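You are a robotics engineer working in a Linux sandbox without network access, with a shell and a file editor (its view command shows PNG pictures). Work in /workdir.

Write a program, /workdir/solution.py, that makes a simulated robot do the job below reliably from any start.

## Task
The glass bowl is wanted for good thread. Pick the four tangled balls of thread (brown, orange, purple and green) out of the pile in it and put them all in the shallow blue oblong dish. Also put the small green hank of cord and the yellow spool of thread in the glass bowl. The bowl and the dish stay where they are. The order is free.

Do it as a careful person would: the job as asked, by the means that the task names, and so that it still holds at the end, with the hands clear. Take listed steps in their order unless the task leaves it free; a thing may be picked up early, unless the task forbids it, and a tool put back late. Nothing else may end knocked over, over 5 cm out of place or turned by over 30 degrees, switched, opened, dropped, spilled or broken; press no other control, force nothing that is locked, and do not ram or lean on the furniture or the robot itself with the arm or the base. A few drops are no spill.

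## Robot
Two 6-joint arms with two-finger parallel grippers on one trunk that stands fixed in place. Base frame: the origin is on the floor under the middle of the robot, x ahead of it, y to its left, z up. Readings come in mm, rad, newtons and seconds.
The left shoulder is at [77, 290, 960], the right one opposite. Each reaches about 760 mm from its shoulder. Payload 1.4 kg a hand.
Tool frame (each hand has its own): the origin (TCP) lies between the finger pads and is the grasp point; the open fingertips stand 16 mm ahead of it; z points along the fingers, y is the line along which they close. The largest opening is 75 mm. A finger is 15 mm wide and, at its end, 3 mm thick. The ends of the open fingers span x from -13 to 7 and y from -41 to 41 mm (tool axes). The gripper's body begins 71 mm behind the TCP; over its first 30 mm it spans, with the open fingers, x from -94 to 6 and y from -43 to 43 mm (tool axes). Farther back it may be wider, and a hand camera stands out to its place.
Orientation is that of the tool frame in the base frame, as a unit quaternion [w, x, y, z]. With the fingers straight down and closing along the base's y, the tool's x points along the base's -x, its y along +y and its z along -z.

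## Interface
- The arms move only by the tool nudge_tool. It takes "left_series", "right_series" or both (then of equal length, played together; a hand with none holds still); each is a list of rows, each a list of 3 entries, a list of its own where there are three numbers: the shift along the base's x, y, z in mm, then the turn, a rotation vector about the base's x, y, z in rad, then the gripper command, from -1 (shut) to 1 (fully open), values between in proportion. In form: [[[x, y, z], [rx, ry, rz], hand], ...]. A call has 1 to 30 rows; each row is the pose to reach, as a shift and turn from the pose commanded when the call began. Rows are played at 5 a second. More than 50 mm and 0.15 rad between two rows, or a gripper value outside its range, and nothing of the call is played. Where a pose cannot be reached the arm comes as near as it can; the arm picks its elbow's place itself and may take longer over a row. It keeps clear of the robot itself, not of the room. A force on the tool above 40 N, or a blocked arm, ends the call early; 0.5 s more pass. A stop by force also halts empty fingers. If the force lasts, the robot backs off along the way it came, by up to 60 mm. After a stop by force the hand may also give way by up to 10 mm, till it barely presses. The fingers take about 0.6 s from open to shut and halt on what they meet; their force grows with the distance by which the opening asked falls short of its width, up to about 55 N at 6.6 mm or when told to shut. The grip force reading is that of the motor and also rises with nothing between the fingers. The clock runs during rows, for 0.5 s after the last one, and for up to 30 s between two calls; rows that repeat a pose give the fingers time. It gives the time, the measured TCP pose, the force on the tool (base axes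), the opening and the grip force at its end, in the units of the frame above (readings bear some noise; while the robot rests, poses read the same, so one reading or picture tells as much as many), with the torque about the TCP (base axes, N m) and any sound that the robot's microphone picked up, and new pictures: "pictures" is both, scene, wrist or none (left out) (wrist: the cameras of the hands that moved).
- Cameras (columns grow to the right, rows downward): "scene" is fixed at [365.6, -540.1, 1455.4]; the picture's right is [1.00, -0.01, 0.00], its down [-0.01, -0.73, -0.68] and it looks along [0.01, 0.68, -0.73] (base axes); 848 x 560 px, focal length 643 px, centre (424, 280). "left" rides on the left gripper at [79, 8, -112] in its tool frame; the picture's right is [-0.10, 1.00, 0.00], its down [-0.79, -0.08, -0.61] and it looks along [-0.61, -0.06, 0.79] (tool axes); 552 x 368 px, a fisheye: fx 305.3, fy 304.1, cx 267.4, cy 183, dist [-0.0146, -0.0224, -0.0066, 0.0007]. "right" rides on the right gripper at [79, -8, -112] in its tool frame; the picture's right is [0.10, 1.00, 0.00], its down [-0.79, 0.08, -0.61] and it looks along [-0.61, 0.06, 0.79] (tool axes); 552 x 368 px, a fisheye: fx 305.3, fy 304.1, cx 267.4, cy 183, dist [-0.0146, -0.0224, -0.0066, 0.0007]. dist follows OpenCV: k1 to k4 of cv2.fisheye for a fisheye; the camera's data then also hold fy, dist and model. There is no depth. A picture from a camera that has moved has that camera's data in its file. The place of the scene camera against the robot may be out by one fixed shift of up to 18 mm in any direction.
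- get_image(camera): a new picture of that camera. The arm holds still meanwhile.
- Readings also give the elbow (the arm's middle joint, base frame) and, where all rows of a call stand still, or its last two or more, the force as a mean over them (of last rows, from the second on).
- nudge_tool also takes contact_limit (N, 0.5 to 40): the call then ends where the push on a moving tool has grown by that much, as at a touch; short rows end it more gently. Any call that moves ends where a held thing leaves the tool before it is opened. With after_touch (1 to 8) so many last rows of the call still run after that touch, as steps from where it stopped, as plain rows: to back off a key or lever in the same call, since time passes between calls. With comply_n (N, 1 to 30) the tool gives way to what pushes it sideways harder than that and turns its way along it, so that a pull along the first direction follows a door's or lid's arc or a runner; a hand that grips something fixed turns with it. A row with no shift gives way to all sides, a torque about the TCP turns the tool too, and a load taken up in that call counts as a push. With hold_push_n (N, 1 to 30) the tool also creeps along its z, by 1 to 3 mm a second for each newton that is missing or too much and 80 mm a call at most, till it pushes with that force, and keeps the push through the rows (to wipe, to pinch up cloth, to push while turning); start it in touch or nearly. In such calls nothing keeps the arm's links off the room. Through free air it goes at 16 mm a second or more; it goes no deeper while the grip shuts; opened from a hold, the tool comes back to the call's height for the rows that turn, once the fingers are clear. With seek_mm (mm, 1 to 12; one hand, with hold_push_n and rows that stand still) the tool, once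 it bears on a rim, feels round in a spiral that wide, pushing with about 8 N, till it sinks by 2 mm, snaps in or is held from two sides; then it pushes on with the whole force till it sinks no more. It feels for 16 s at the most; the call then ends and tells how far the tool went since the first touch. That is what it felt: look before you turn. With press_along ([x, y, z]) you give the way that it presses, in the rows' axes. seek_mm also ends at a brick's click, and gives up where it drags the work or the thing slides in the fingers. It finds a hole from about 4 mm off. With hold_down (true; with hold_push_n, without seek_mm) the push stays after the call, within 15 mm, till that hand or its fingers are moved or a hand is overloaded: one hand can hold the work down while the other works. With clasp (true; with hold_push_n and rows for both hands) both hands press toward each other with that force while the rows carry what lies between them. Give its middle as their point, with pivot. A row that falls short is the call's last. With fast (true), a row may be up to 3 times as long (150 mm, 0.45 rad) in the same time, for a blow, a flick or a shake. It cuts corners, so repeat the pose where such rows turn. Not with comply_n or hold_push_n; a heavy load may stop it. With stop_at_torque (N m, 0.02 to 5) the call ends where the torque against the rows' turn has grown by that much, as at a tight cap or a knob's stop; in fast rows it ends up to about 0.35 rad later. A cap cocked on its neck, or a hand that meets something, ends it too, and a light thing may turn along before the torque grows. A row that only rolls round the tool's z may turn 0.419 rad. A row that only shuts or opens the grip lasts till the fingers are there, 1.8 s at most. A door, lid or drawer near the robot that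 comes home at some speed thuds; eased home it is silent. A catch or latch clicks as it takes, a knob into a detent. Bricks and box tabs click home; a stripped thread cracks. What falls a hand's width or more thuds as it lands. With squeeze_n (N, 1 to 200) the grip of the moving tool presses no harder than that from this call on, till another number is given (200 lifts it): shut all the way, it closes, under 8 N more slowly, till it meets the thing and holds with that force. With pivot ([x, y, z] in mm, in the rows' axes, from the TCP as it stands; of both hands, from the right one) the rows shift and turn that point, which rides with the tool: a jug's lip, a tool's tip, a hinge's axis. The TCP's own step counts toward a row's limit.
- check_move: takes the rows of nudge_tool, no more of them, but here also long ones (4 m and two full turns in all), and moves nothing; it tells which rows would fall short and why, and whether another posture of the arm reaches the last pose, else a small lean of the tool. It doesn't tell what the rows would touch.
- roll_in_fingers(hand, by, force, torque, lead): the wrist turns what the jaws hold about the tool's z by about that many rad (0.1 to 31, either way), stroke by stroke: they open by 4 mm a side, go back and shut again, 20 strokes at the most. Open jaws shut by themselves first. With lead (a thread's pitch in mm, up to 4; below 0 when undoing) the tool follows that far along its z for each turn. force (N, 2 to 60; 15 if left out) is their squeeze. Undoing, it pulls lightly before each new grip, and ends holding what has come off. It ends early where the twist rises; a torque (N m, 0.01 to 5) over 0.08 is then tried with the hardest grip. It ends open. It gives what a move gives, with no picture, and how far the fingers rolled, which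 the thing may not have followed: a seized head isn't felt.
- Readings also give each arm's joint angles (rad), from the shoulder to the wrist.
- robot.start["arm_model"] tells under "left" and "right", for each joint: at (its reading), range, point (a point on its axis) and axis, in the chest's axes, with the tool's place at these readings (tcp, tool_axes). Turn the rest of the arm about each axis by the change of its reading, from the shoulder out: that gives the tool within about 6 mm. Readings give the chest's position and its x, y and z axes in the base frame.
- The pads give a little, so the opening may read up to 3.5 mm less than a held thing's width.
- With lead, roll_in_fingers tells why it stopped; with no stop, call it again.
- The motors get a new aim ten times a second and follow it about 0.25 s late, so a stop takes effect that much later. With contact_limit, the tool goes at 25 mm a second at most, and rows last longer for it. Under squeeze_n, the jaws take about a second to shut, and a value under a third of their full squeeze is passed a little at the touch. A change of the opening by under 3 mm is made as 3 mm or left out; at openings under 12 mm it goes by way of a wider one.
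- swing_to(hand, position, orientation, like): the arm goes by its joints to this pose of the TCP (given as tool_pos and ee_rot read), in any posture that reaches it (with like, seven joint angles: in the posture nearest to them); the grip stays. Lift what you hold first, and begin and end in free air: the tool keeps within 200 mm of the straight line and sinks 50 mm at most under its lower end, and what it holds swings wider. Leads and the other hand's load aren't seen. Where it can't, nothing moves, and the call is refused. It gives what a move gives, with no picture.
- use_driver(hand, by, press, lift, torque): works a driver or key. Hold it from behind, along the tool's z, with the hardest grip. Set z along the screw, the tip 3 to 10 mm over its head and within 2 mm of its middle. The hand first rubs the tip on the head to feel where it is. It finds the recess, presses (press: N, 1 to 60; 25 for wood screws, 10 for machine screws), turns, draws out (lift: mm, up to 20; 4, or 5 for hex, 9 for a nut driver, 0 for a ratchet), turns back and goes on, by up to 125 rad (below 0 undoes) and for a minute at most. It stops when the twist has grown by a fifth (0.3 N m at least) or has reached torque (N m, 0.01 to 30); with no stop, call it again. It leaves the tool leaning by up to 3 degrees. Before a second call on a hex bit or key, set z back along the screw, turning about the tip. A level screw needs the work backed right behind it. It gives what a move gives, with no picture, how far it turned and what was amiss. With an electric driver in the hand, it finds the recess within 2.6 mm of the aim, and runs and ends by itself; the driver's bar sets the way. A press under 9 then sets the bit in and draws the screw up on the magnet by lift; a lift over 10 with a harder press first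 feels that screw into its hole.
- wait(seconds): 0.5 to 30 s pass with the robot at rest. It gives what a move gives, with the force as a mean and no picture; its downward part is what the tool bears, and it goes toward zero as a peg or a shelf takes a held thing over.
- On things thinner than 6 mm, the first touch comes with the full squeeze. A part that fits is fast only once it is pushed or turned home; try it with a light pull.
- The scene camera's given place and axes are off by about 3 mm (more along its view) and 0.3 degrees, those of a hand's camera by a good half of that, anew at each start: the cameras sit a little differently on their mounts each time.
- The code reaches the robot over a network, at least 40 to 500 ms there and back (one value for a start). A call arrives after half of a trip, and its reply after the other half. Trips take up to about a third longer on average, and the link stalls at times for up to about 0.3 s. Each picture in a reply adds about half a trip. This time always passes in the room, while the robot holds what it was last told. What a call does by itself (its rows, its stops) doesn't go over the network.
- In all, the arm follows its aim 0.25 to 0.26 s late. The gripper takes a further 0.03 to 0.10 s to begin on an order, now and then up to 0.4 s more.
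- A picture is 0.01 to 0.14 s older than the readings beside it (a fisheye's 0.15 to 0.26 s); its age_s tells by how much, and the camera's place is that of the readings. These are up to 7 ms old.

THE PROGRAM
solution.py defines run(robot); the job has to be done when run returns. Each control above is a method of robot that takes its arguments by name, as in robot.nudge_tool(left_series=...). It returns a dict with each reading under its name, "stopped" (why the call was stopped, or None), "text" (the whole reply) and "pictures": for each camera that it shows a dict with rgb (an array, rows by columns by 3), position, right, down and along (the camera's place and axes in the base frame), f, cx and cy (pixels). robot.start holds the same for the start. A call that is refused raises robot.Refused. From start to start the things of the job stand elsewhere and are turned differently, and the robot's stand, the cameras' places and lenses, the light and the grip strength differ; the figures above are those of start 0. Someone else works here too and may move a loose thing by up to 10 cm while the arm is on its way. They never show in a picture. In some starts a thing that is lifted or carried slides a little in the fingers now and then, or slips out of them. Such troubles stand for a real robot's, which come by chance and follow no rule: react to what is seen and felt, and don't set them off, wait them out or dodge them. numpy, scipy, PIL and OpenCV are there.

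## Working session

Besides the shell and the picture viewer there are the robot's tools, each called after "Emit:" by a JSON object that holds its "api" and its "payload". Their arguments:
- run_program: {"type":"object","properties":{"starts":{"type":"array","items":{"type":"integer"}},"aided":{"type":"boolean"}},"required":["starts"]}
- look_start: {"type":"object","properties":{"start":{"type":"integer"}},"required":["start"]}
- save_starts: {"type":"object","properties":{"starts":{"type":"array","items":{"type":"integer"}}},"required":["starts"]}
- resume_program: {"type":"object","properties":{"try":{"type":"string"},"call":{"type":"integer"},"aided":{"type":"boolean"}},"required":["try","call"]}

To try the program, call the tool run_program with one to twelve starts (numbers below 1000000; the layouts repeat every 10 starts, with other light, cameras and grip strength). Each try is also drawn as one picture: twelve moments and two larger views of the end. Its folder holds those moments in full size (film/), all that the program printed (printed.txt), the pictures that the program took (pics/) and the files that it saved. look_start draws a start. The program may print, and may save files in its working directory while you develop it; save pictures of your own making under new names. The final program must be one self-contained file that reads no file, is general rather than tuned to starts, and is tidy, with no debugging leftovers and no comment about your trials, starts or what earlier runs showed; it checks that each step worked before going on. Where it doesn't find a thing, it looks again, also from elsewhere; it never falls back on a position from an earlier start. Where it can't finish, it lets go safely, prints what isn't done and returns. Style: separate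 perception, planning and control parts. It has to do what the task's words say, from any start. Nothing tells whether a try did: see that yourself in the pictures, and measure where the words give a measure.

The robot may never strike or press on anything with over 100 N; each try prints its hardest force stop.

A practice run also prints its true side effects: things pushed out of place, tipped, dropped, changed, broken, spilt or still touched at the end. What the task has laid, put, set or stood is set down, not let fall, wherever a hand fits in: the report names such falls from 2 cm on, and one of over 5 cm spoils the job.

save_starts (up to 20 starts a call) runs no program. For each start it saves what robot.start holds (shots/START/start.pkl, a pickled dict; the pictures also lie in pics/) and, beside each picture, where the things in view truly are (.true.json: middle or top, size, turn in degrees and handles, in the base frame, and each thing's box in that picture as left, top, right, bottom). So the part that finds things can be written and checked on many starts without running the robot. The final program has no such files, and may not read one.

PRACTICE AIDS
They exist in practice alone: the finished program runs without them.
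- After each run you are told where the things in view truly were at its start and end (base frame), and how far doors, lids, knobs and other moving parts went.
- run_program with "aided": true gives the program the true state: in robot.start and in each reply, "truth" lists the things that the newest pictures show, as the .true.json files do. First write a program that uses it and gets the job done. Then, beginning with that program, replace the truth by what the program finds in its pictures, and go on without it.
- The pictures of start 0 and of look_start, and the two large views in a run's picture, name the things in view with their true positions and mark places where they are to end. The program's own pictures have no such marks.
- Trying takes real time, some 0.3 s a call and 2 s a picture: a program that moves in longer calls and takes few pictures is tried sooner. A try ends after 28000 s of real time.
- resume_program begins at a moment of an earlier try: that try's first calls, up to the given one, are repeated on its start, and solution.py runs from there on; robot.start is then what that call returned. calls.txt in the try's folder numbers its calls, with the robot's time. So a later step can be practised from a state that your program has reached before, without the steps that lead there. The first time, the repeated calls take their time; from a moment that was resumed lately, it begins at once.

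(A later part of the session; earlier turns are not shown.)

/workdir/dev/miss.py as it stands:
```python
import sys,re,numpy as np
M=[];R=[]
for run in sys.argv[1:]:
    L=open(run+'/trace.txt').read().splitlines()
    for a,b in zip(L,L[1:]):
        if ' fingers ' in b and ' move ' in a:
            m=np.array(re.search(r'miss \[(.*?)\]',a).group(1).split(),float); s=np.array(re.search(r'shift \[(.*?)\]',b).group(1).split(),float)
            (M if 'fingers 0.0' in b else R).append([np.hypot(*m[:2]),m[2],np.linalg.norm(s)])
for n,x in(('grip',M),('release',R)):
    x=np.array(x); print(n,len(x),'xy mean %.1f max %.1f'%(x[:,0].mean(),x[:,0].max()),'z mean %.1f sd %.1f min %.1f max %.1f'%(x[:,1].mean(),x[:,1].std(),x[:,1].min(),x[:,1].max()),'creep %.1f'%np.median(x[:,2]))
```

```bash
cd /workdir; sed -n 135,160p src/b_view.py; cat dev/trace.py; cat dev/t18.py; cat dev/lib.py; ls runs
```

```text
    return ndimage.gaussian_filter(patches, (0, 0.8, 0.8))


def match_patches(view, points, sources, half, search, step, least_likeness=0.65):
    """Find in a view the level patches that other views show at these points: (which points, their pixels)."""
    templates = np.zeros((len(points), 2 * half + 1, 2 * half + 1), np.float32)
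    for source in set(sources):
        own = sources == source
        templates[own] = level_patches(source, points[own], half, step)
    found, shifts = [], []
    for index, window in enumerate(level_patches(view, points, half + search, step)):
        likeness = cv2.matchTemplate(window, templates[index], cv2.TM_CCOEFF_NORMED)
        i, j = np.unravel_index(np.argmax(likeness), likeness.shape)
        if likeness[i, j] >= least_likeness and 0 < i < 2 * search and 0 < j < 2 * search:
            lines = np.array([likeness[i - 1:i + 2, j], likeness[i, j - 1:j + 2]])
            fraction = 0.5 * (lines[:, 0] - lines[:, 2]) / np.minimum(lines @ [1, -2, 1], -1e-6)
            found.append(index)
            shifts.append([*(step * (np.array([i, j]) - search + fraction)), 0.0])
    found = np.array(found, int)
    return found, view.project(points[found] + np.reshape(shifts, (-1, 3)))


def pixel_slopes(view, points):
    """How the pixels of points change with the six parts of the view's error."""
    steps = np.diag([0.1, 0.1, 0.1, 1e-4, 1e-4, 1e-4])
    here = view.project(points)


# ---- development tracing (not part of the final program) ----
import pickle as _pickle, time as _time, traceback as _tb
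np.set_printoptions(precision=1, suppress=True, linewidth=200)
_LOG = open("trace.txt", "w")
_J = {}
def _say(*a):
    j = _J.get("job"); t = j.link.readings["t"] if j else 0
    print("%6.1f #%d" % (t, _J.get("n", 0)), *a, file=_LOG, flush=True)
def _wrap(cls, name, after=None, before=None):
    f = getattr(cls, name)
    def g(*a, **k):
        b = before(*a, **k) if before else None
        r = f(*a, **k)
        if after: after(r, b, *a, **k)
        return r
    setattr(cls, name, g)
def _truth(thing):
    j = _J["job"]; T = _J.get("truth")
    if not T or thing.pose is None: return ""
    n = {"hank": "cord hank", "spool": "thread spool", "dish": "washing tablet dish", "bowl": "glass bowl", "laptop": "laptop"}.get(thing.name, "thread tangle")
    c = [np.array(t["centre"]) for t in T if t["name"] == n]
    if not c: return ""
    off = _J.get("off", 0); e = min((thing.pose.place - off - x for x in c), key=length)
    return "err%s" % e
def _called(r, b, link, control, **k):
    _J["n"] = _J.get("n", 0) + 1
    if r.get("truth"): _J["truth"] = r["truth"]
    if r.get("stopped"): _say("STOPPED", r["stopped"])
    if r.get("sound") or "thud" in r.get("text", ""): _say("SOUND", r.get("sound"), [l for l in r["text"].splitlines() if "thud" in l])
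_wrap(Link, "call", _called)
_wrap(Job, "__init__", lambda r, b, j, robot: _J.update(job=j))
def _located(r, b, w, views):
    T = _J.get("truth")
    if T and w.bowl.pose is not None and "off" not in _J:
        c = [t["centre"] for t in T if t["name"] == "glass bowl"]
        if c: _J["off"] = np.append(w.bowl.pose.place[:2] - c[0][:2], w.map.height - 742)
    _say("survey: desk %.1f marks %d views %d cpu %.1f" % (w.map.height, len(w.map.points), len(views), _time.process_time() - b), "off", _J.get("off"))
    for t in [w.bowl, w.dish, w.laptop] + w.loose:
        _say("   ", t.name, None if t.pose is None else (t.pose.place, t.pose.axes[:, 2] if t in (w.hank, w.spool) else "", "%.2f" % t.support(views, t.pose) if t is not w.bowl else "", _truth(t)))
_wrap(World, "locate_all", _located, lambda *a: _time.process_time())
def _step(s):
    if s is None: return "none"
    a, _ = s.arm.kinematics.solve(s.arm.as_read(s.tool))
    return "%s %s cost %.1f op %.0f at %s tilt %.0f slope %.0f roll %.0f lee %.0f" % (s.thing.name, s.arm.side, s.cost, s.opening, s.tool.place, np.degrees(np.arccos(-s.tool.axes[2, 2])), np.degrees(np.arcsin(s.tool.axes[2, 1])), np.degrees(a[5]), s.arm.leeway(s.tool))
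_pg, _pr = plan_grip, plan_release
def plan_grip(w, arm, thing, stay=False):
    s = _pg(w, arm, thing, stay)
    if stay: _say("GRIP", _step(s), "in tool", None if s is None else s.tool.to_own(thing.pose.place))
    return s
def plan_release(*a):
    s = _pr(*a); _say("release", _step(s)); return s
_wrap(Loose, "follow", lambda r, b, t, v: _say("  follow", t.name, r, t.pose.place - b, "%.2f/%.2f" % t.agreement(v, t.pose), _truth(t)), lambda t, v: t.pose.place)
for _c in (Slab, Bowl):
    _wrap(_c, "follow", lambda r, b, t, v: _say("  follow", t.name, r, t.pose.place - b, _truth(t)), lambda t, v: t.pose.place)
_wrap(Loose, "in_fingers", lambda r, b, t, v, h: _say("  hold", t.name, h.place, "->", r and (r.place, "turn", np.degrees(turn_vector(r.axes @ h.axes.T)), "%.2f/%.2f" % t.agreement(v, v.tool.corrected(v.error).carry(r)))))
def _reg(r, b, m, v, d):
    if _J["job"].world.map is not None: _say("  register", r, v.error[:3] - b[:3], np.degrees(v.error[3:] - b[3:]))
_wrap(DeskMap, "register", _reg, lambda m, v, d: v.error.copy())
def _moved(r, b, a, *g, **k):
    e = a.pose.place - g[-1].place
    if k.get("stride", 25) < 16 or length(e) > 8: _say("  move", a.side, "z%.0f" % (g[-1].place[2] - _J["job"].desk_height), "miss", e, "turn %.1f" % np.degrees(length(turn_vector(a.pose.axes @ g[-1].axes.T))), "F", np.array(a.link.readings[a.side + "_force"]), "op", a.opening)
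_wrap(Arm, "move", _moved)
_wrap(Arm, "set_fingers", lambda r, b, a, o, *x, **k: _say("  fingers", o, "->", a.opening, "force", a.link.readings[a.side + "_gripper_force"], "shift", a.pose.place - b), lambda a, *x, **k: a.pose.place)
_wrap(Job, "recover", None, lambda j, s: _say("SETBACK", s))
_JL = open("joints.txt", "w")
_play0 = Arm._play
def _play(self, path):
    b = self.kinematics.solve(self.reading)[0]; l = self.lead.copy(); n = _play0(self, path)
    import json
    print(json.dumps([self.side, "move", b.tolist(), l.tolist(), path[:n].round(5).tolist(), self.kinematics.solve(self.reading)[0].tolist(), self.lead.tolist()]), file=_JL, flush=True)
    return n
Arm._play = _play
_sf0 = Arm.set_fingers
def _sf(self, *a):
    b = self.kinematics.solve(self.reading)[0]; l = self.lead.copy(); _sf0(self, *a)
    import json
    print(json.dumps([self.side, "fingers", b.tolist(), l.tolist(), [], self.kinematics.solve(self.reading)[0].tolist(), self.lead.tolist()]), file=_JL, flush=True)
Arm.set_fingers = _sf
exec(open('/workdir/dev/lib.py').read())
Ws=pickle.load(open('dev/worlds.pkl','rb'))
st=pickle.load(open('shots/0/start.pkl','rb'))
class R: start=st
L=Link(R); arms=[Arm(L,s) for s in SIDES]
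def d(s):
    if s is None: return 'none'
    a,_=s.arm.kinematics.solve(s.tool); rel=s.tool.to_own(s.thing.pose.place)
    return '%s %5.1f op%2.0f tilt%2.0f slope%3.0f roll%4.0f lee%3.0f'%(s.arm.side[0],s.cost,s.opening,np.degrees(np.arccos(-s.tool.axes[2,2])),np.degrees(np.arcsin(s.tool.axes[2,1])),np.degrees(a[5]),s.arm.leeway(s.tool))
for i in map(int,sys.argv[1:]):
    W=World(); W.__dict__.update(Ws[i]); W.map=type('M',(),{'height':Ws[i]['h']})()
    W.balls=[Ball(b.colour) for b in W.balls]; old=W.loose; W.hank,W.spool=Hank(),Spool(); W.loose=W.balls+[W.hank,W.spool]
    for a,b in zip(W.loose,old): a.pose=b.pose
    print('layout',i,W.bowl.pose.place)
    for n in range(6):
        todo=[b for b in W.balls if not W.is_home(b)]
        if n==0: todo=todo[:1]
        if not todo: todo=[t for t in (W.hank,W.spool) if not W.is_home(t)][:1]
        t0=time.time(); g=cheapest([plan_grip(W,a,t) for a in arms for t in todo]); t1=time.time()
        hold=g.tool.relate(g.thing.pose); hold.place[1]=0
        r=plan_release(W,g.arm,g.thing,hold,g.opening-5,*W.home_of(g.thing).spots())
        g.thing.pose=r.tool.carry(hold)
        print('  %-6s'%g.thing.name[:6],d(g),hold.place,'|',d(r),W.home_of(g.thing).pose.to_own(g.thing.pose.place),'%.1f %.1f'%(t1-t0,time.time()-t1))
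import pickle,sys,time,glob,os; sys.path.insert(0,'/workdir/dev')
for f in sorted(glob.glob('/workdir/src/*.py')): exec(compile(open(f).read(),f,'exec'))
from kin import quat_R
np.set_printoptions(precision=1,suppress=True,linewidth=200)
RUNS=sorted(glob.glob('/workdir/runs/00[45]_start*'))
def truth_of(log):
    T={}
    for n,kw,r in log[::-1]:
        for t in r.get('truth',[]):
            if t['name']=='thread tangle':
                T.setdefault('balls',{})[tuple(t['centre'])]=1
            else: T[t['name']]=t
    B=np.array(list(T['balls'])); b=np.array(T['glass bowl']['centre'])
    for c,o in(('brown',(1,4,30)),('orange',(0,-24,0)),('purple',(21,12,0)),('green',(-21,12,0))): T[c]={'centre':B[length(B-b-o).argmin()]}
    return T
def load_survey(run):
    log=pickle.load(open(run+'/log.pkl','rb')); views=[]; rd=dict(log[0][2])
    for n,kw,r in log[1:]:
        rd.update(r)
        if n!='get_image': continue
        s=kw['camera']
        if s=='scene': v=View(r['pictures'][s])
        else:
            P=Pose(np.array(rd[s+'_tool_pos']),quat_R(rd[s+'_ee_rot'])); v=View(r['pictures'][s],P); v.block_gripper(P,rd[s+'_opening'],4)
        v.side=s; views.append(v)
    M=DeskMap(views[0],740.); ok=[M.register(v,pose_spread(12,3.5)) for v in views[1:]]
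    M.extend([v for v,o in zip(views[1:],ok) if o])
    late=[v for v,o in zip(views[1:],ok) if not o]
    ok=[o or M.register(v,pose_spread(12,3.5)) for v,o in zip(views[1:],ok)]
    if late: M.extend([v for v,o in zip(views[1:],ok) if o])
    return M,views,truth_of(log),ok
import json,re
def run_views(run):
    """{call number: View} of a run's pictures (tool pose rebuilt from the camera's)"""
    calls=[l.split() for l in open(run+'/calls.txt')]; imgs=[int(c[0]) for c in calls if c[3]=='get_image']
    files=sorted((f for f in glob.glob(run+'/pics/*.png') if not f.split('/')[-1].startswith('000')),key=lambda f:int(re.findall(r'(\d+)_\w+\.png',f)[0]))
    def load(f,opening=75):
        j=json.load(open(f[:-3]+'json')); j['rgb']=cv2.imread(f)[...,::-1]; side=f.split('_')[-1][:-4]
        if side=='scene': v=View(j)
        else:
            s=1 if side=='left' else -1
            A=Rotation.from_matrix(np.transpose([[-.1*s,1,0],[-.79,-.08*s,-.61],[-.61,-.06*s,.79]])).as_matrix()
            g=View(j).given; R=g.axes@A.T; P=Pose(g.place-R@[79,8*s,-112],R); v=View(j,P); v.block_gripper(P,opening,4)
        v.side=side; return v
    return {c:(lambda opening=75,f=f:load(f,opening)) for c,f in zip(imgs,files)}
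def run_map(L):
    V=[L[c]() for c in sorted(L)[:7]]; M=DeskMap(V[0],740.); placed=[]
    for _ in range(2):
        placed+=[v for v in V[1:] if v not in placed and M.register(v,pose_spread(12,3.5))]; M.extend(placed)
    return M,V
def run_look(L,M,V,c,opening=75,like=None):
    v=L[c](opening); v.correct(like.error if like else np.mean([u.error for u in V if u.side==v.side],0)); v.ok=M.register(v,pose_spread(6,1.5)); return v
002_start0
003_start2
004_start4
005_start10
005_start11
005_start12
005_start13
005_start14
005_start5
005_start6
005_start7
005_start8
005_start9
006_start2
007_start3
007_start4
007_start5
008_start20
008_start21
008_start22
008_start24
008_start26
008_start27
008_start28
008_start29
```

```bash
cd /workdir; python dev/miss.py runs/008_start26 runs/008_start28; cat runs/008_start28/printed.txt | head -30; ls runs/008_start28 runs/008_start28/film
```

```text
grip 13 xy mean 1.9 max 4.4 z mean -1.9 sd 2.3 min -5.4 max 3.3 creep 1.8
release 12 xy mean 1.5 max 4.0 z mean -1.4 sd 1.6 min -4.7 max 0.8 creep 1.2
Setback: the brown ball is not where it was set down
Setback: the left arm was stopped: stopped in row 6 (left hand): the held thing left the tool; the commanded pose is now the measured one
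Setback: the hank has slipped out
Setback: the left hand did not get to its place
Setback: the left hand did not get to its place
Done: the four balls are in the dish; the hank and the spool are in the bowl.
runs/008_start28:
calls.txt
film
film.png
joints.txt
pics
printed.txt
solution.py
trace.txt

runs/008_start28/film:
00_0s.png
01_17s.png
02_55s.png
03_77s.png
04_101s.png
05_166s.png
06_248s.png
07_310s.png
08_371s.png
09_438s.png
10_488s.png
11_561s.png
```

```bash
cd /workdir; grep -n "" runs/008_start28/trace.txt | sed -n '1,400p' | grep -v register | cut -c1-190 | awk 'NR<=14 || NR>95'
```

```text
1:  33.5 #15   move right z130 miss [ -0.    0.2 -11.2] turn 0.9 F [ 3.1  2.5 -1.7] op 74.9
2:  33.5 #16 survey: desk 744.6 marks 216 views 7 cpu 7.7 off [-1.8 -3.5  2.6]
3:  33.5 #16     bowl (array([518.2,  46.5, 744.6]), '', '', 'err[  0.   0. -26.]')
4:  33.5 #16     dish (array([ 470.3, -144.2,  744.6]), '', '0.86', 'err[ 2.  -1.7 -8. ]')
5:  33.5 #16     laptop (array([778.1, -29.9, 744.6]), '', '0.68', 'err[54.9 48.6 -8. ]')
6:  33.5 #16     brown ball (array([518.1,  52.9, 801.9]), '', '0.67', 'err[-1.1  2.4  1.3]')
7:  33.5 #16     orange ball (array([517.6,  23.7, 771.3]), '', '0.68', 'err[-0.6  1.2  1.7]')
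8:  33.5 #16     purple ball (array([541.1,  58.9, 770.4]), '', '0.46', 'err[1.9 0.4 0.8]')
9:  33.5 #16     green ball (array([497.2,  58.1, 772.1]), '', '0.66', 'err[-0.  -0.4  2.6]')
10:  33.5 #16     hank (array([560.1, 226.8, 758.2]), array([-0.2,  0.9, -0.3]), '0.70', 'err[ 2.8 -2.8  0.6]')
11:  33.5 #16     spool (array([440.4, 156.5, 770. ]), array([0., 0., 1.]), '0.59', 'err[ 2.2 -1.  -2.6]')
13:  50.2 #18   follow brown ball True [ 3.8 -0.7  0. ] 0.68/0.93 err[2.7 1.7 1.3]
14:  50.2 #18   follow orange ball True [-2.8 -1.4  0. ] 0.98/0.96 err[-3.4 -0.1  1.7]
15:  50.2 #18   follow green ball True [-0.8  0.6  0. ] 0.65/0.89 err[-0.8  0.2  2.6]
117: 338.8 #97   fingers 49.960271906944854 -> 50.6 force 0.0 shift [ 1.3 -0.7  2.2]
118: 341.2 #98   move left z90 miss [-0.3  0.6 -4.1] turn 0.2 F [-0.5  1.  -2.2] op 50.6
120: 343.4 #100   follow purple ball True [ 6.1 -4.3  0. ] 0.89/0.79 err[ 4.9  0.9 -2.5]
122: 349.9 #102   follow hank True [0.6 0.3 0. ] 0.82/0.94 err[ 3.6 -2.7  0.4]
123: 349.9 #102 GRIP hank left cost 11.3 op 60 at [560.8 229.8 768. ] tilt 0 slope 0 roll -78 lee 28 in tool [-3.  0. 10.]
124: 355.4 #103   move left z48 miss [ 0.8  2.3 -0.4] turn 0.5 F [-1.  -0.5  1.6] op 60.5
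126: 355.4 #104   follow hank True [-1.3  1.1  0. ] 0.78/0.88 err[ 2.3 -1.5  0.4]
127: 358.3 #105   move left z23 miss [-2.3  0.3 -5.4] turn 0.4 F [-3.4  0.7  1.9] op 60.5
128: 360.3 #106   fingers 0.0 -> 49.0 force 8.9 shift [-0.1  0.8  0.7]
129: 360.3 #106 release hank left cost 5.1 op 62 at [522.2  34.8 773. ] tilt 23 slope 0 roll -30 lee 52
130: 362.7 #107 STOPPED stopped in row 6 (left hand): the held thing left the tool; the commanded pose is now the measured one
131: 362.7 #107 SETBACK the left arm was stopped: stopped in row 6 (left hand): the held thing left the tool; the commanded pose is now the measured one
132: 362.7 #107 release hank left cost 4.7 op 53 at [522.2  34.8 773. ] tilt 23 slope 0 roll -30 lee 52
133: 365.0 #108   move left z90 miss [ 2.4 -1.2  5.3] turn 0.9 F [12.5 -3.   0.2] op 0.0
134: 365.0 #108 SETBACK the hank has slipped out
135: 366.8 #109   move left z120 miss [ 1.2 -0.6  3.9] turn 0.7 F [-1.1  0.2 -2.1] op 0.0
141: 403.7 #123   move right z130 miss [-0.4 -0.3 -8.9] turn 1.1 F [5.9 3.1 0.4] op 74.9
143: 403.7 #124   follow laptop True [-0.2 -0.   0. ] err[53.6 48.8 -8. ]
144: 403.7 #124   follow dish True [-0.1 -1.9  0. ] err[ 2.6 -0.7 -8. ]
145: 403.7 #124 survey: desk 744.6 marks 216 views 7 cpu 6.6 off [-1.8 -3.5  2.6]
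146: 403.7 #124     bowl (array([518.1,  46.4, 744.6]), '', '', 'err[ -0.1  -0.1 -26. ]')
147: 403.7 #124     dish (array([ 470.8, -143.2,  744.6]), '', '0.70', 'err[ 2.6 -0.7 -8. ]')
148: 403.7 #124     laptop (array([776.8, -29.7, 744.6]), '', '0.69', 'err[53.6 48.8 -8. ]')
149: 403.7 #124     brown ball (array([ 450.4, -155.8,  763.1]), '', '0.52', 'err[ 2.2  1.7 -1.5]')
150: 403.7 #124     orange ball (array([ 460.4, -107.9,  769.7]), '', '0.63', 'err[3.2 0.6 3.2]')
151: 403.7 #124     purple ball (array([ 484.4, -180.2,  767.1]), '', '0.73', 'err[2.2 3.3 0.5]')
152: 403.7 #124     green ball (array([ 491.6, -102.9,  766.7]), '', '0.85', 'err[0.4 0.5 0.1]')
153: 403.7 #124     hank (array([555.9, 261.2, 753.7]), array([ 0.8,  0.6, -0.3]), '0.48', 'err[-0.4 -4.3  0.1]')
154: 403.7 #124     spool (array([440.5, 156.4, 769.7]), array([0., 0., 1.]), '0.60', 'err[ 2.3 -1.1 -2.9]')
156: 419.9 #127   follow hank True [ 1.  -1.2  0. ] 0.87/0.99 err[ 0.7 -5.5  0.1]
157: 419.9 #127 GRIP hank left cost 11.1 op 55 at [556.4 257.1 760.7] tilt 0 slope 0 roll 78 lee 37 in tool [-3. -0.  7.]
158: 423.9 #128   move left z41 miss [-0.6 -0.3 -0.4] turn 0.6 F [-0.9 -0.8  2.2] op 56.6
160: 423.9 #129   follow hank True [-1.6  0.5  0. ] 0.89/0.97 err[-0.9 -4.9  0.1]
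161: 426.7 #130   move left z16 miss [-4.2 -1.4 -0.4] turn 1.1 F [-5.3 -0.1  3.5] op 56.3
162: 430.3 #131   fingers 0.0 -> 24.6 force 11.7 shift [4.6 1.3 1.7]
163: 430.3 #131 release hank left cost 3.7 op 50 at [510.7  26.8 775.4] tilt 0 slope 0 roll 106 lee 28
164: 433.3 #132   move left z93 miss [-2.3 -0.4 -4.6] turn 0.3 F [ 1.7 -0.1 -1.4] op 24.6
166: 437.5 #135   hold hank [-3.   0.   8.4] -> (array([ 0.4, -0.3,  9.2]), 'turn', array([ 0. , -2.5, -0. ]), '0.86/0.66')
167: 437.5 #135   follow bowl True [ 2.1 -0.9  0. ] err[  2.  -1. -26.]
168: 437.5 #135 release hank left cost 3.5 op 50 at [513.1  29.3 776. ] tilt 0 slope 0 roll 106 lee 27
169: 442.4 #136   move left z47 miss [ 0.7  1.6 -1.2] turn 0.4 F [ 0.3 -0.4  1.3] op 24.6
170: 444.4 #137   move left z31 miss [-1.8  0.1 -0.3] turn 0.4 F [-6.8  2.9  3.5] op 24.6
171: 446.2 #138   fingers 50.29542044521163 -> 50.6 force 0.1 shift [0.5 0.6 0.5]
172: 448.5 #139   move left z90 miss [-0.5 -2.2 -0.1] turn 0.3 F [-0.4  1.  -1.1] op 50.6
174: 450.4 #141   follow hank True [4. 1. 0.] 0.76/0.96 err[ 2.3 -2.5  3.9]
176: 455.7 #143   follow spool True [-0.2 -0.4  0. ] 0.67/0.62 err[ 2.1 -1.5 -2.9]
177: 455.7 #143 GRIP spool left cost 0.9 op 55 at [438.4 153.8 781.1] tilt 8 slope 0 roll 62 lee 106 in tool [-4.3  0.  10.9]
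178: 459.4 #144   move left z62 miss [-0.   1.5 -1.1] turn 0.2 F [-0.3  0.   2.2] op 54.4
180: 459.4 #145   follow spool True [0.1 0.4 0. ] 0.73/0.68 err[ 2.1 -1.1 -2.9]
181: 461.6 #146   move left z56 miss [-0.3  0.6 -1.2] turn 0.2 F [ 0.2 -0.1  0.9] op 54.4
182: 463.6 #147   move left z37 miss [-1.6 -1.2 -0.3] turn 0.3 F [-0.1  0.1  1.9] op 54.4
183: 467.8 #148   fingers 0.0 -> 26.2 force 14.1 shift [-0.6 -0.7 -0.6]
184: 467.8 #148 release spool left cost 3.5 op 40 at [519.2  62.9 790.6] tilt 8 slope 0 roll 99 lee 41
185: 470.5 #149   move left z108 miss [-0.4  0.9  0.1] turn 0.2 F [ 0.7 -0.2 -2.4] op 26.2
187: 473.5 #152   hold spool [-7.  -0.   9.6] -> (array([-6.9, -0.1, 10.3]), 'turn', array([-0. , -2.4,  0. ]), '0.73/0.49')
188: 473.5 #152   follow bowl True [-0.1  0.6  0. ] err[  1.9  -0.5 -26. ]
189: 473.5 #152 release spool left cost 3.2 op 40 at [519.1  63.7 791.7] tilt 8 slope 0 roll 99 lee 42
190: 477.4 #153   move left z63 miss [-0.6 -0.   0.7] turn 0.3 F [-1.   1.   1.7] op 26.2
191: 479.4 #154   move left z47 miss [-0.2 -1.2 13.6] turn 0.9 F [-2.4  1.3  5.8] op 26.2
192: 481.3 #155   move left z47 miss [ 0.8 -2.6 11.7] turn 1.4 F [-0.5  2.   9.6] op 26.2
193: 481.3 #155 SETBACK the left hand did not get to its place
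194: 481.3 #155 release spool left cost 3.2 op 46 at [519.1  63.7 791.7] tilt 8 slope 0 roll 99 lee 42
195: 483.4 #156   move left z87 miss [  0.2   0.1 -22.4] turn 0.8 F [ 1.7 -1.  -1.1] op 26.2
196: 485.2 #157   move left z87 miss [-2.   1.6 -3. ] turn 1.2 F [-0.1  1.1 -2.1] op 26.2
198: 486.9 #160   hold spool [-6.9 -0.1 10.3] -> (array([-7.5, -0.1, 10.4]), 'turn', array([-0. , -0.5,  0. ]), '0.76/0.49')
199: 486.9 #160   follow bowl True [0.2 0.2 0. ] err[  2.1  -0.3 -26. ]
200: 486.9 #160 release spool left cost 3.5 op 46 at [519.2  63.2 792. ] tilt 8 slope 0 roll 99 lee 41
201: 490.6 #161   move left z63 miss [-0.7 -0.3 -0.6] turn 0.4 F [ 2.3 -0.6  1.2] op 26.2
202: 492.7 #162   move left z47 miss [-0.2 -1.8 12. ] turn 1.4 F [ 4.3 -0.6  6.4] op 26.2
203: 494.6 #163   move left z47 miss [ 0.8 -3.  10.2] turn 1.8 F [ 2.8 -0.1  9.2] op 26.2
204: 494.6 #163 SETBACK the left hand did not get to its place
205: 494.6 #163 release spool left cost 3.6 op 52 at [519.2  63.2 792. ] tilt 8 slope 0 roll 99 lee 41
206: 496.7 #164   move left z87 miss [ -3.6   4.5 -23. ] turn 2.5 F [-0.5  0.3 -2.2] op 26.2
207: 498.6 #165   move left z87 miss [-0.9 -2.3  2. ] turn 0.3 F [-0.1  0.8 -2.7] op 26.2
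209: 500.2 #168   hold spool [-7.5 -0.1 10.4] -> (array([-7.5, -0.2, 11.1]), 'turn', array([ 0. ,  0.6, -0. ]), '0.75/0.50')
210: 500.2 #168   follow bowl True [ 0.3 -0.1  0. ] err[  2.4   0.6 -26. ]
211: 500.2 #168 release spool left cost 3.3 op 52 at [519.3  63.3 792.6] tilt 8 slope 0 roll 99 lee 41
212: 503.9 #169   move left z64 miss [ 1.8  1.3 -0.4] turn 0.3 F [ 1.1 -1.4  1.5] op 26.2
213: 505.9 #170   move left z48 miss [-0.  -0.6 -1. ] turn 0.4 F [-0.4  0.3  0.9] op 26.2
214: 507.8 #171   fingers 52.351039042511275 -> 52.2 force 0.0 shift [-1.7  0.9 -3.5]
215: 510.0 #172   move left z90 miss [ 1.6 -1.5  3.1] turn 0.1 F [ 2.9  0.3 -0.9] op 52.2
217: 511.8 #174   follow spool True [1.3 1.  0. ] 0.87/0.60 err[ 1.6  0.  -0. ]
219: 525.9 #179   move left z140 miss [ 1.2 -0.3 -9. ] turn 0.8 F [ 2.4  0.2 -0.2] op 74.9
225: 549.5 #189   follow laptop True [ 0.5 -0.   0. ] err[54.1 48.8 -8. ]
226: 549.5 #189   follow dish True [-0.6 -0.9  0. ] err[ 2.  -0.6 -8. ]
227: 549.5 #189 survey: desk 744.6 marks 216 views 7 cpu 6.5 off [-1.8 -3.5  2.6]
228: 549.5 #189     bowl (array([518.4,  46. , 744.6]), '', '', 'err[  0.2   0.4 -26. ]')
229: 549.5 #189     dish (array([ 470.2, -144.1,  744.6]), '', '0.70', 'err[ 2.  -0.6 -8. ]')
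230: 549.5 #189     laptop (array([777.3, -29.7, 744.6]), '', '0.69', 'err[54.1 48.8 -8. ]')
231: 549.5 #189     brown ball (array([ 450.4, -155.7,  762.8]), '', '0.50', 'err[ 2.2  1.8 -1.7]')
232: 549.5 #189     orange ball (array([ 460.8, -107.6,  769.2]), '', '0.65', 'err[3.6 0.9 2.7]')
233: 549.5 #189     purple ball (array([ 484.9, -180.2,  766.9]), '', '0.71', 'err[2.7 3.3 0.4]')
234: 549.5 #189     green ball (array([ 491.7, -102.8,  766.7]), '', '0.86', 'err[0.4 0.7 0.1]')
235: 549.5 #189     hank (array([515.7,  29.6, 765.1]), array([0.5, 0.9, 0. ]), '0.57', 'err[ 1.4 -0.9  2.6]')
236: 549.5 #189     spool (array([521.3,  69.4, 776.1]), array([0., 0., 1.]), '0.74', 'err[ 1.1 -0.1 -3.4]')
```

View /workdir/runs/008_start28/film.png

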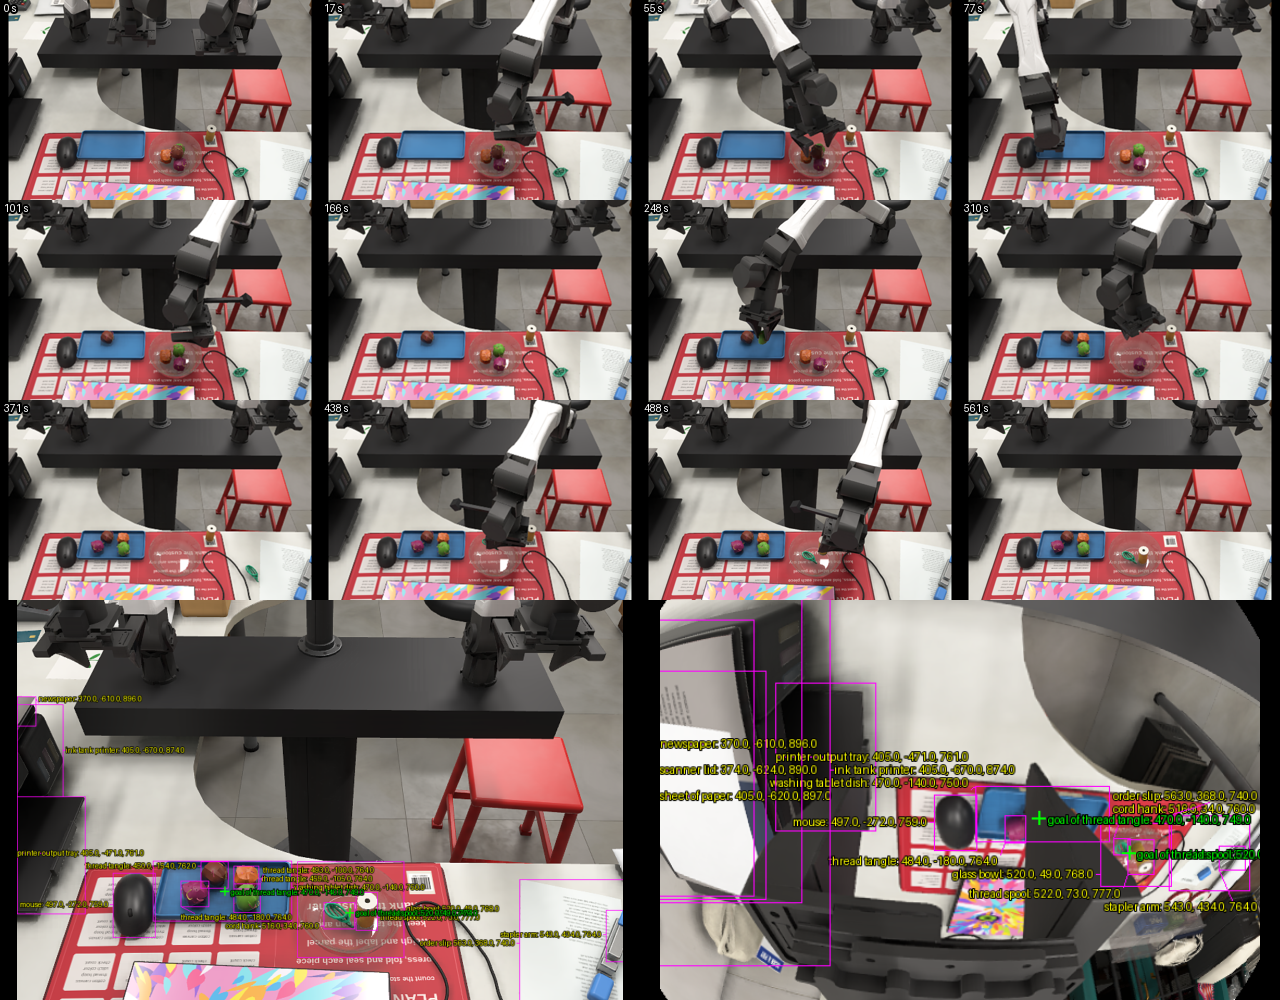

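```bash
cd /workdir; grep -n "" runs/008_start26/trace.txt | grep -v register | cut -c1-170 | grep -i -A14 "GRIP hank" | head -80; grep -h "GRIP hank\|GRIP spool" runs/007*/trace.txt runs/008*/trace.txt | cut -c1-170
```

```text
100: 295.1 #86 GRIP hank left cost 17.5 op 37 at [563.1 165.5 759.6] tilt 23 slope 0 roll 20 lee 60 in tool [-3.  3. 10.]
101: 300.4 #87   move left z42 miss [1.3 0.1 0. ] turn 0.1 F [0.6 0.7 1.6] op 37.0
103: 300.4 #88   follow hank True [-2. -1.  0.] 0.69/0.86 err[ 1.1 -0.6 -5.3]
104: 303.2 #89   move left z17 miss [0.7 1.8 3.4] turn 0.8 F [-1.1  0.7  4. ] op 36.9
105: 304.8 #90   move left z17 miss [0.9 1.9 3.3] turn 0.5 F [-7.9  2.8  4.7] op 36.9
106: 307.4 #91   fingers 0.0 -> 19.4 force 9.5 shift [ 0.3 -2.9  0.3]
107: 307.4 #91 release hank left cost 3.6 op 39 at [490.9   4.1 776.7] tilt 30 slope 0 roll 39 lee 77
108: 311.0 #92   move left z97 miss [ -6.3   0.8 -11.3] turn 1.3 F [ 0.7  0.9 -3.2] op 19.4
109: 312.6 #93   move left z97 miss [ 1.8 -0.4  0.3] turn 0.1 F [ 1.9 -0.4 -2.3] op 19.4
110: 316.1 #94   move left z97 miss [ 3.8 -3.6  6.3] turn 0.8 F [0.7 0.  1.1] op 19.4
112: 316.1 #96   hold hank [-0.4  0.  12.9] -> None
113: 316.1 #96   follow bowl True [ 0.7 -2.   0. ] err[  0.7  -2.  -26. ]
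114: 316.1 #96 release hank left cost 3.5 op 39 at [491.6   2.1 776.7] tilt 30 slope 0 roll 39 lee 75
115: 320.3 #97   move left z50 miss [ 0.5 -0.3  0.2] turn 0.4 F [-0.5  0.8  1.1] op 19.4
116: 322.3 #98   move left z34 miss [ 0.8  0.3 -0.2] turn 0.3 F [-0.2  0.5  1.8] op 19.4
 188.3 #87 GRIP hank left cost 17.7 op 50 at [586.4 140.8 758.9] tilt 30 slope 0 roll -55 lee 31 in tool [-3. -3. 10.]
 225.0 #106 GRIP spool left cost 3.8 op 55 at [496.7 137.6 777.5] tilt 30 slope 0 roll -1 lee 147 in tool [2.  0.  9.7]
 342.2 #139 GRIP hank left cost 25.3 op 37 at [643.9 130.7 765.5] tilt 38 slope -6 roll 6 lee 25 in tool [-3. -3.  7.]
 384.4 #160 GRIP spool left cost 1.5 op 55 at [431.8 186.2 780.8] tilt 15 slope 0 roll 73 lee 96 in tool [-5.6 -0.  10.7]
 213.0 #93 GRIP hank left cost 10.4 op 55 at [467.8 180.2 766.2] tilt 6 slope -6 roll 89 lee 75 in tool [-3. -3. 10.]
 247.0 #110 GRIP spool left cost 1.0 op 55 at [441.4 145.5 780.8] tilt 8 slope 0 roll 72 lee 106 in tool [-4.3  0.  10.9]
 295.1 #86 GRIP hank left cost 17.5 op 37 at [563.1 165.5 759.6] tilt 23 slope 0 roll 20 lee 60 in tool [-3.  3. 10.]
 379.7 #119 GRIP spool right cost 2.2 op 55 at [420.2 128.8 778.1] tilt 23 slope 0 roll -1 lee 34 in tool [ 0.8 -0.  10.2]
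 349.9 #102 GRIP hank left cost 11.3 op 60 at [560.8 229.8 768. ] tilt 0 slope 0 roll -78 lee 28 in tool [-3.  0. 10.]
 419.9 #127 GRIP hank left cost 11.1 op 55 at [556.4 257.1 760.7] tilt 0 slope 0 roll 78 lee 37 in tool [-3. -0.  7.]
 455.7 #143 GRIP spool left cost 0.9 op 55 at [438.4 153.8 781.1] tilt 8 slope 0 roll 62 lee 106 in tool [-4.3  0.  10.9]
```

```bash
cd /workdir; cat dev/crops.py dev/pics.py; python dev/pics.py runs/008_start28 102 104 127 129 135 141
```

```text
import sys,glob,cv2,numpy as np,re
# usage: crops.py run:call[,call...] ...  crops the middle of hand pictures
ims=[]
for a in sys.argv[1:]:
    run,cs=a.split(':'); run=glob.glob('/workdir/runs/*'+run)[-1] if not run.startswith('runs') else run
    calls=[l.split() for l in open(run+'/calls.txt')]; imgs=[int(c[0]) for c in calls if c[3]=='get_image']
    files=sorted((f for f in glob.glob(run+'/pics/*.png') if not f.split('/')[-1].startswith('000')),key=lambda f:int(re.findall(r'(\d+)_\w+\.png',f)[0]))
    for n in map(int,cs.split(',')):
        k=max(i for i,c in enumerate(imgs) if c<=n and 'scene' not in files[i]); im=cv2.imread(files[k])[0:260,130:390].copy(); cv2.putText(im,run[-2:]+':'+str(imgs[k]),(5,20),0,.5,(0,255,255),1); ims.append(im)
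while len(ims)%6: ims.append(ims[0]*0)
cv2.imwrite('/workdir/dev/w.png',np.vstack([np.hstack(ims[i:i+6]) for i in range(0,len(ims),6)]))
import sys,glob,cv2,numpy as np,re
# usage: pics.py run call call ...   (call numbers of get_image calls)
run=sys.argv[1]; calls=[l.split() for l in open(run+'/calls.txt')]
imgs=[int(c[0]) for c in calls if c[3]=='get_image']
files=sorted(f for f in glob.glob(run+'/pics/*.png') if not f.split('/')[-1].startswith('000'))
files.sort(key=lambda f:int(re.findall(r'(\d+)_\w+\.png',f)[0]))
ims=[]
for n in map(int,sys.argv[2:]):
    k=max(i for i,c in enumerate(imgs) if c<=n); im=cv2.resize(cv2.imread(files[k]),(552,368)); cv2.putText(im,str(imgs[k]),(5,20),0,.6,(0,255,255),2); ims.append(im)
while len(ims)%3: ims.append(ims[0]*0)
cv2.imwrite('/workdir/dev/w.png',np.vstack([np.hstack(ims[i:i+3]) for i in range(0,len(ims),3)]))
```

View /workdir/dev/w.png

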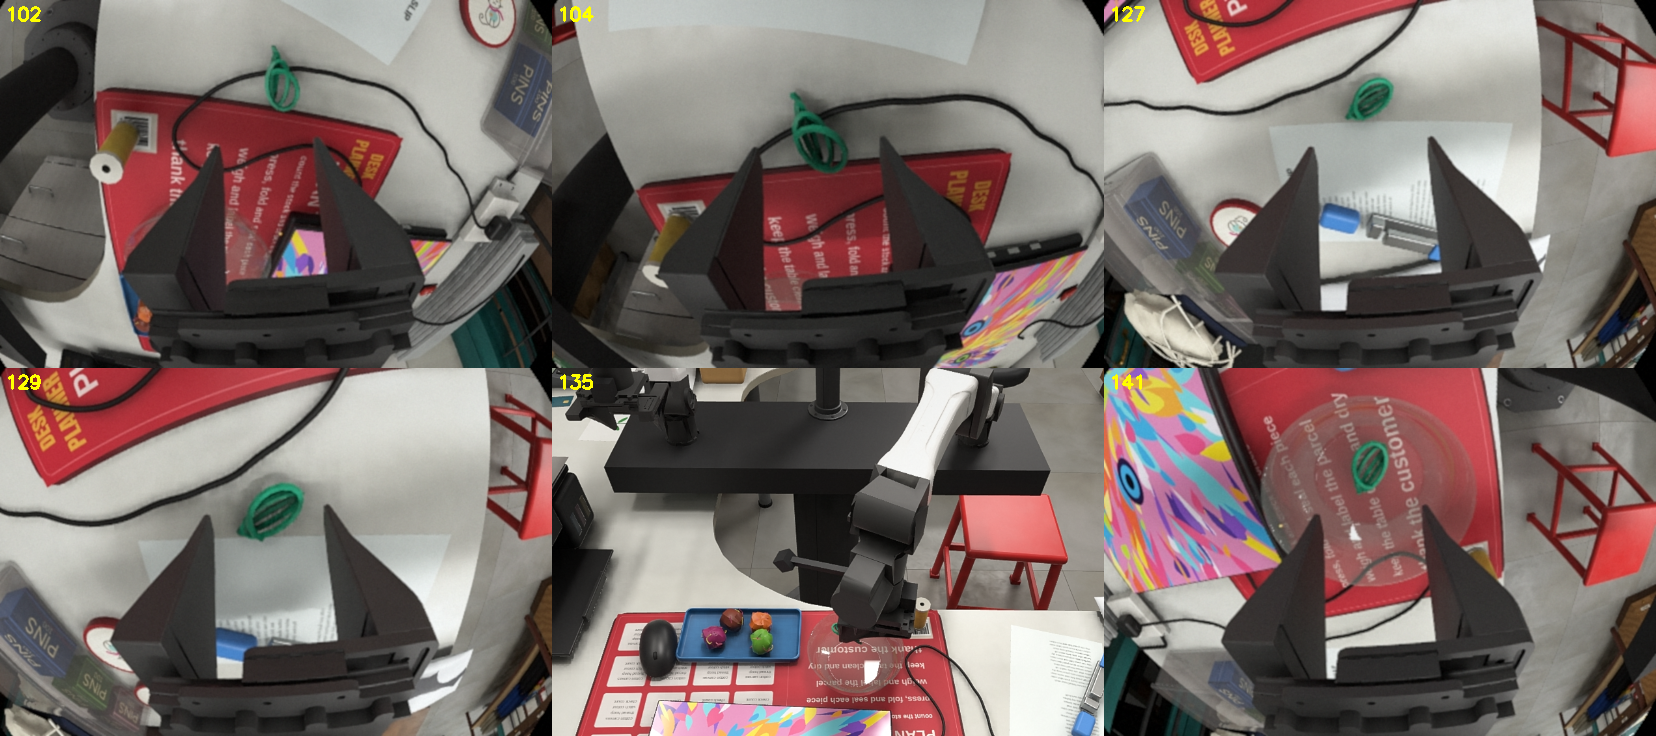

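```bash
cd /workdir; cat dev/t28.py; cat dev/miss.py; python dev/miss.py runs/007_start*; wc -l runs/00[678]*/joints.txt; for r in runs/00[78]*; do grep -h "FRICTION_LAG =" $r/solution.py; done | uniq -c
```

```text
exec(open('/workdir/dev/lib.py').read())
D={}
for run in sys.argv[1:]:
  cum={}
  for l in open(run+'/joints.txt'):
    side,kind,b,lead0,path,a,lead1=json.loads(l); b,lead0,a,lead1=map(np.array,(b,lead0,a,lead1))
    true0=cum.get(side,np.zeros(6))   # true lead (up to a constant)
    if kind=='fingers': cmd=b+true0-lead0; d=np.zeros(6); goal=b
    else:
        lead=lead0.copy(); p=b
        for q in np.array(path): lead=np.clip(lead+6*(q-p),-Arm.FRICTION_LAG,Arm.FRICTION_LAG); p=q
        cmd=p+lead+true0-lead0; d=lead/Arm.FRICTION_LAG; goal=p
    cum[side]=cmd-a
    D.setdefault((run,side),[]).append((d,np.degrees(cmd-a),np.degrees(a-goal),np.degrees(a-b)))

np.set_printoptions(precision=2)
ALL=[]
for k,r in D.items():
    r=np.array(r); dd=np.diff(r[:,0],axis=0); miss=r[1:,2]; mv=r[1:,3]; out=[]
    short=(np.abs(mv).max(1)<22)&r[1:,0].any(1); ALL.append((dd[short],miss[short],mv[short],r[1:,0][short],r[:-1,2][short]))
    for j in range(6):
        x=dd[short,j]; out.append(np.degrees(Arm.FRICTION_LAG[j])-(x@miss[short,j])/(x@x))
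    print(k,short.sum(),np.array(out))
dd,miss,mv,d,pm=[np.vstack(x) for x in zip(*ALL)]
for j in range(6):
    for name,X in (('dd',dd[:,[j]]),('dd,d,mv,1',np.column_stack([dd[:,j],d[:,j],mv[:,j],np.ones(len(dd))]))):
        c=optimize.least_squares(lambda c:(X@c-miss[:,j])/.2,np.zeros(X.shape[1]),loss='soft_l1').x
        print(j,name,c.round(3).tolist(),'mad before %.2f after %.2f'%(np.mean(np.abs(miss[:,j])),np.mean(np.abs(miss[:,j]-X@c))),end=' | ')
    print()
import sys,re,numpy as np
M=[];R=[]
for run in sys.argv[1:]:
    L=open(run+'/trace.txt').read().splitlines()
    for a,b in zip(L,L[1:]):
        if ' fingers ' in b and ' move ' in a:
            m=np.array(re.search(r'miss \[(.*?)\]',a).group(1).split(),float); s=np.array(re.search(r'shift \[(.*?)\]',b).group(1).split(),float)
            (M if 'fingers 0.0' in b else R).append([np.hypot(*m[:2]),m[2],np.linalg.norm(s)])
for n,x in(('grip',M),('release',R)):
    x=np.array(x); print(n,len(x),'xy mean %.1f max %.1f'%(x[:,0].mean(),x[:,0].max()),'z mean %.1f sd %.1f min %.1f max %.1f'%(x[:,1].mean(),x[:,1].std(),x[:,1].min(),x[:,1].max()),'creep %.1f'%np.median(x[:,2]))
grip 18 xy mean 1.5 max 3.0 z mean -0.8 sd 1.7 min -4.5 max 2.0 creep 1.3
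release 18 xy mean 1.7 max 8.8 z mean 0.2 sd 1.2 min -1.5 max 2.8 creep 0.9
    93 runs/007_start3/joints.txt
   149 runs/007_start4/joints.txt
   114 runs/007_start5/joints.txt
    26 runs/008_start20/joints.txt
    16 runs/008_start21/joints.txt
    14 runs/008_start22/joints.txt
    28 runs/008_start24/joints.txt
    99 runs/008_start26/joints.txt
    15 runs/008_start27/joints.txt
   125 runs/008_start28/joints.txt
    21 runs/008_start29/joints.txt
   700 total
      3     FRICTION_LAG = np.radians([0.2, 0.65, 0.25, 0.12, 0.12, 0.12])  # a joint comes to rest this far behind its command
      8     FRICTION_LAG = np.radians([0.16, 0.92, 0.5, 0.36, 0.2, 0.15])  # a joint comes to rest this far behind its command
```

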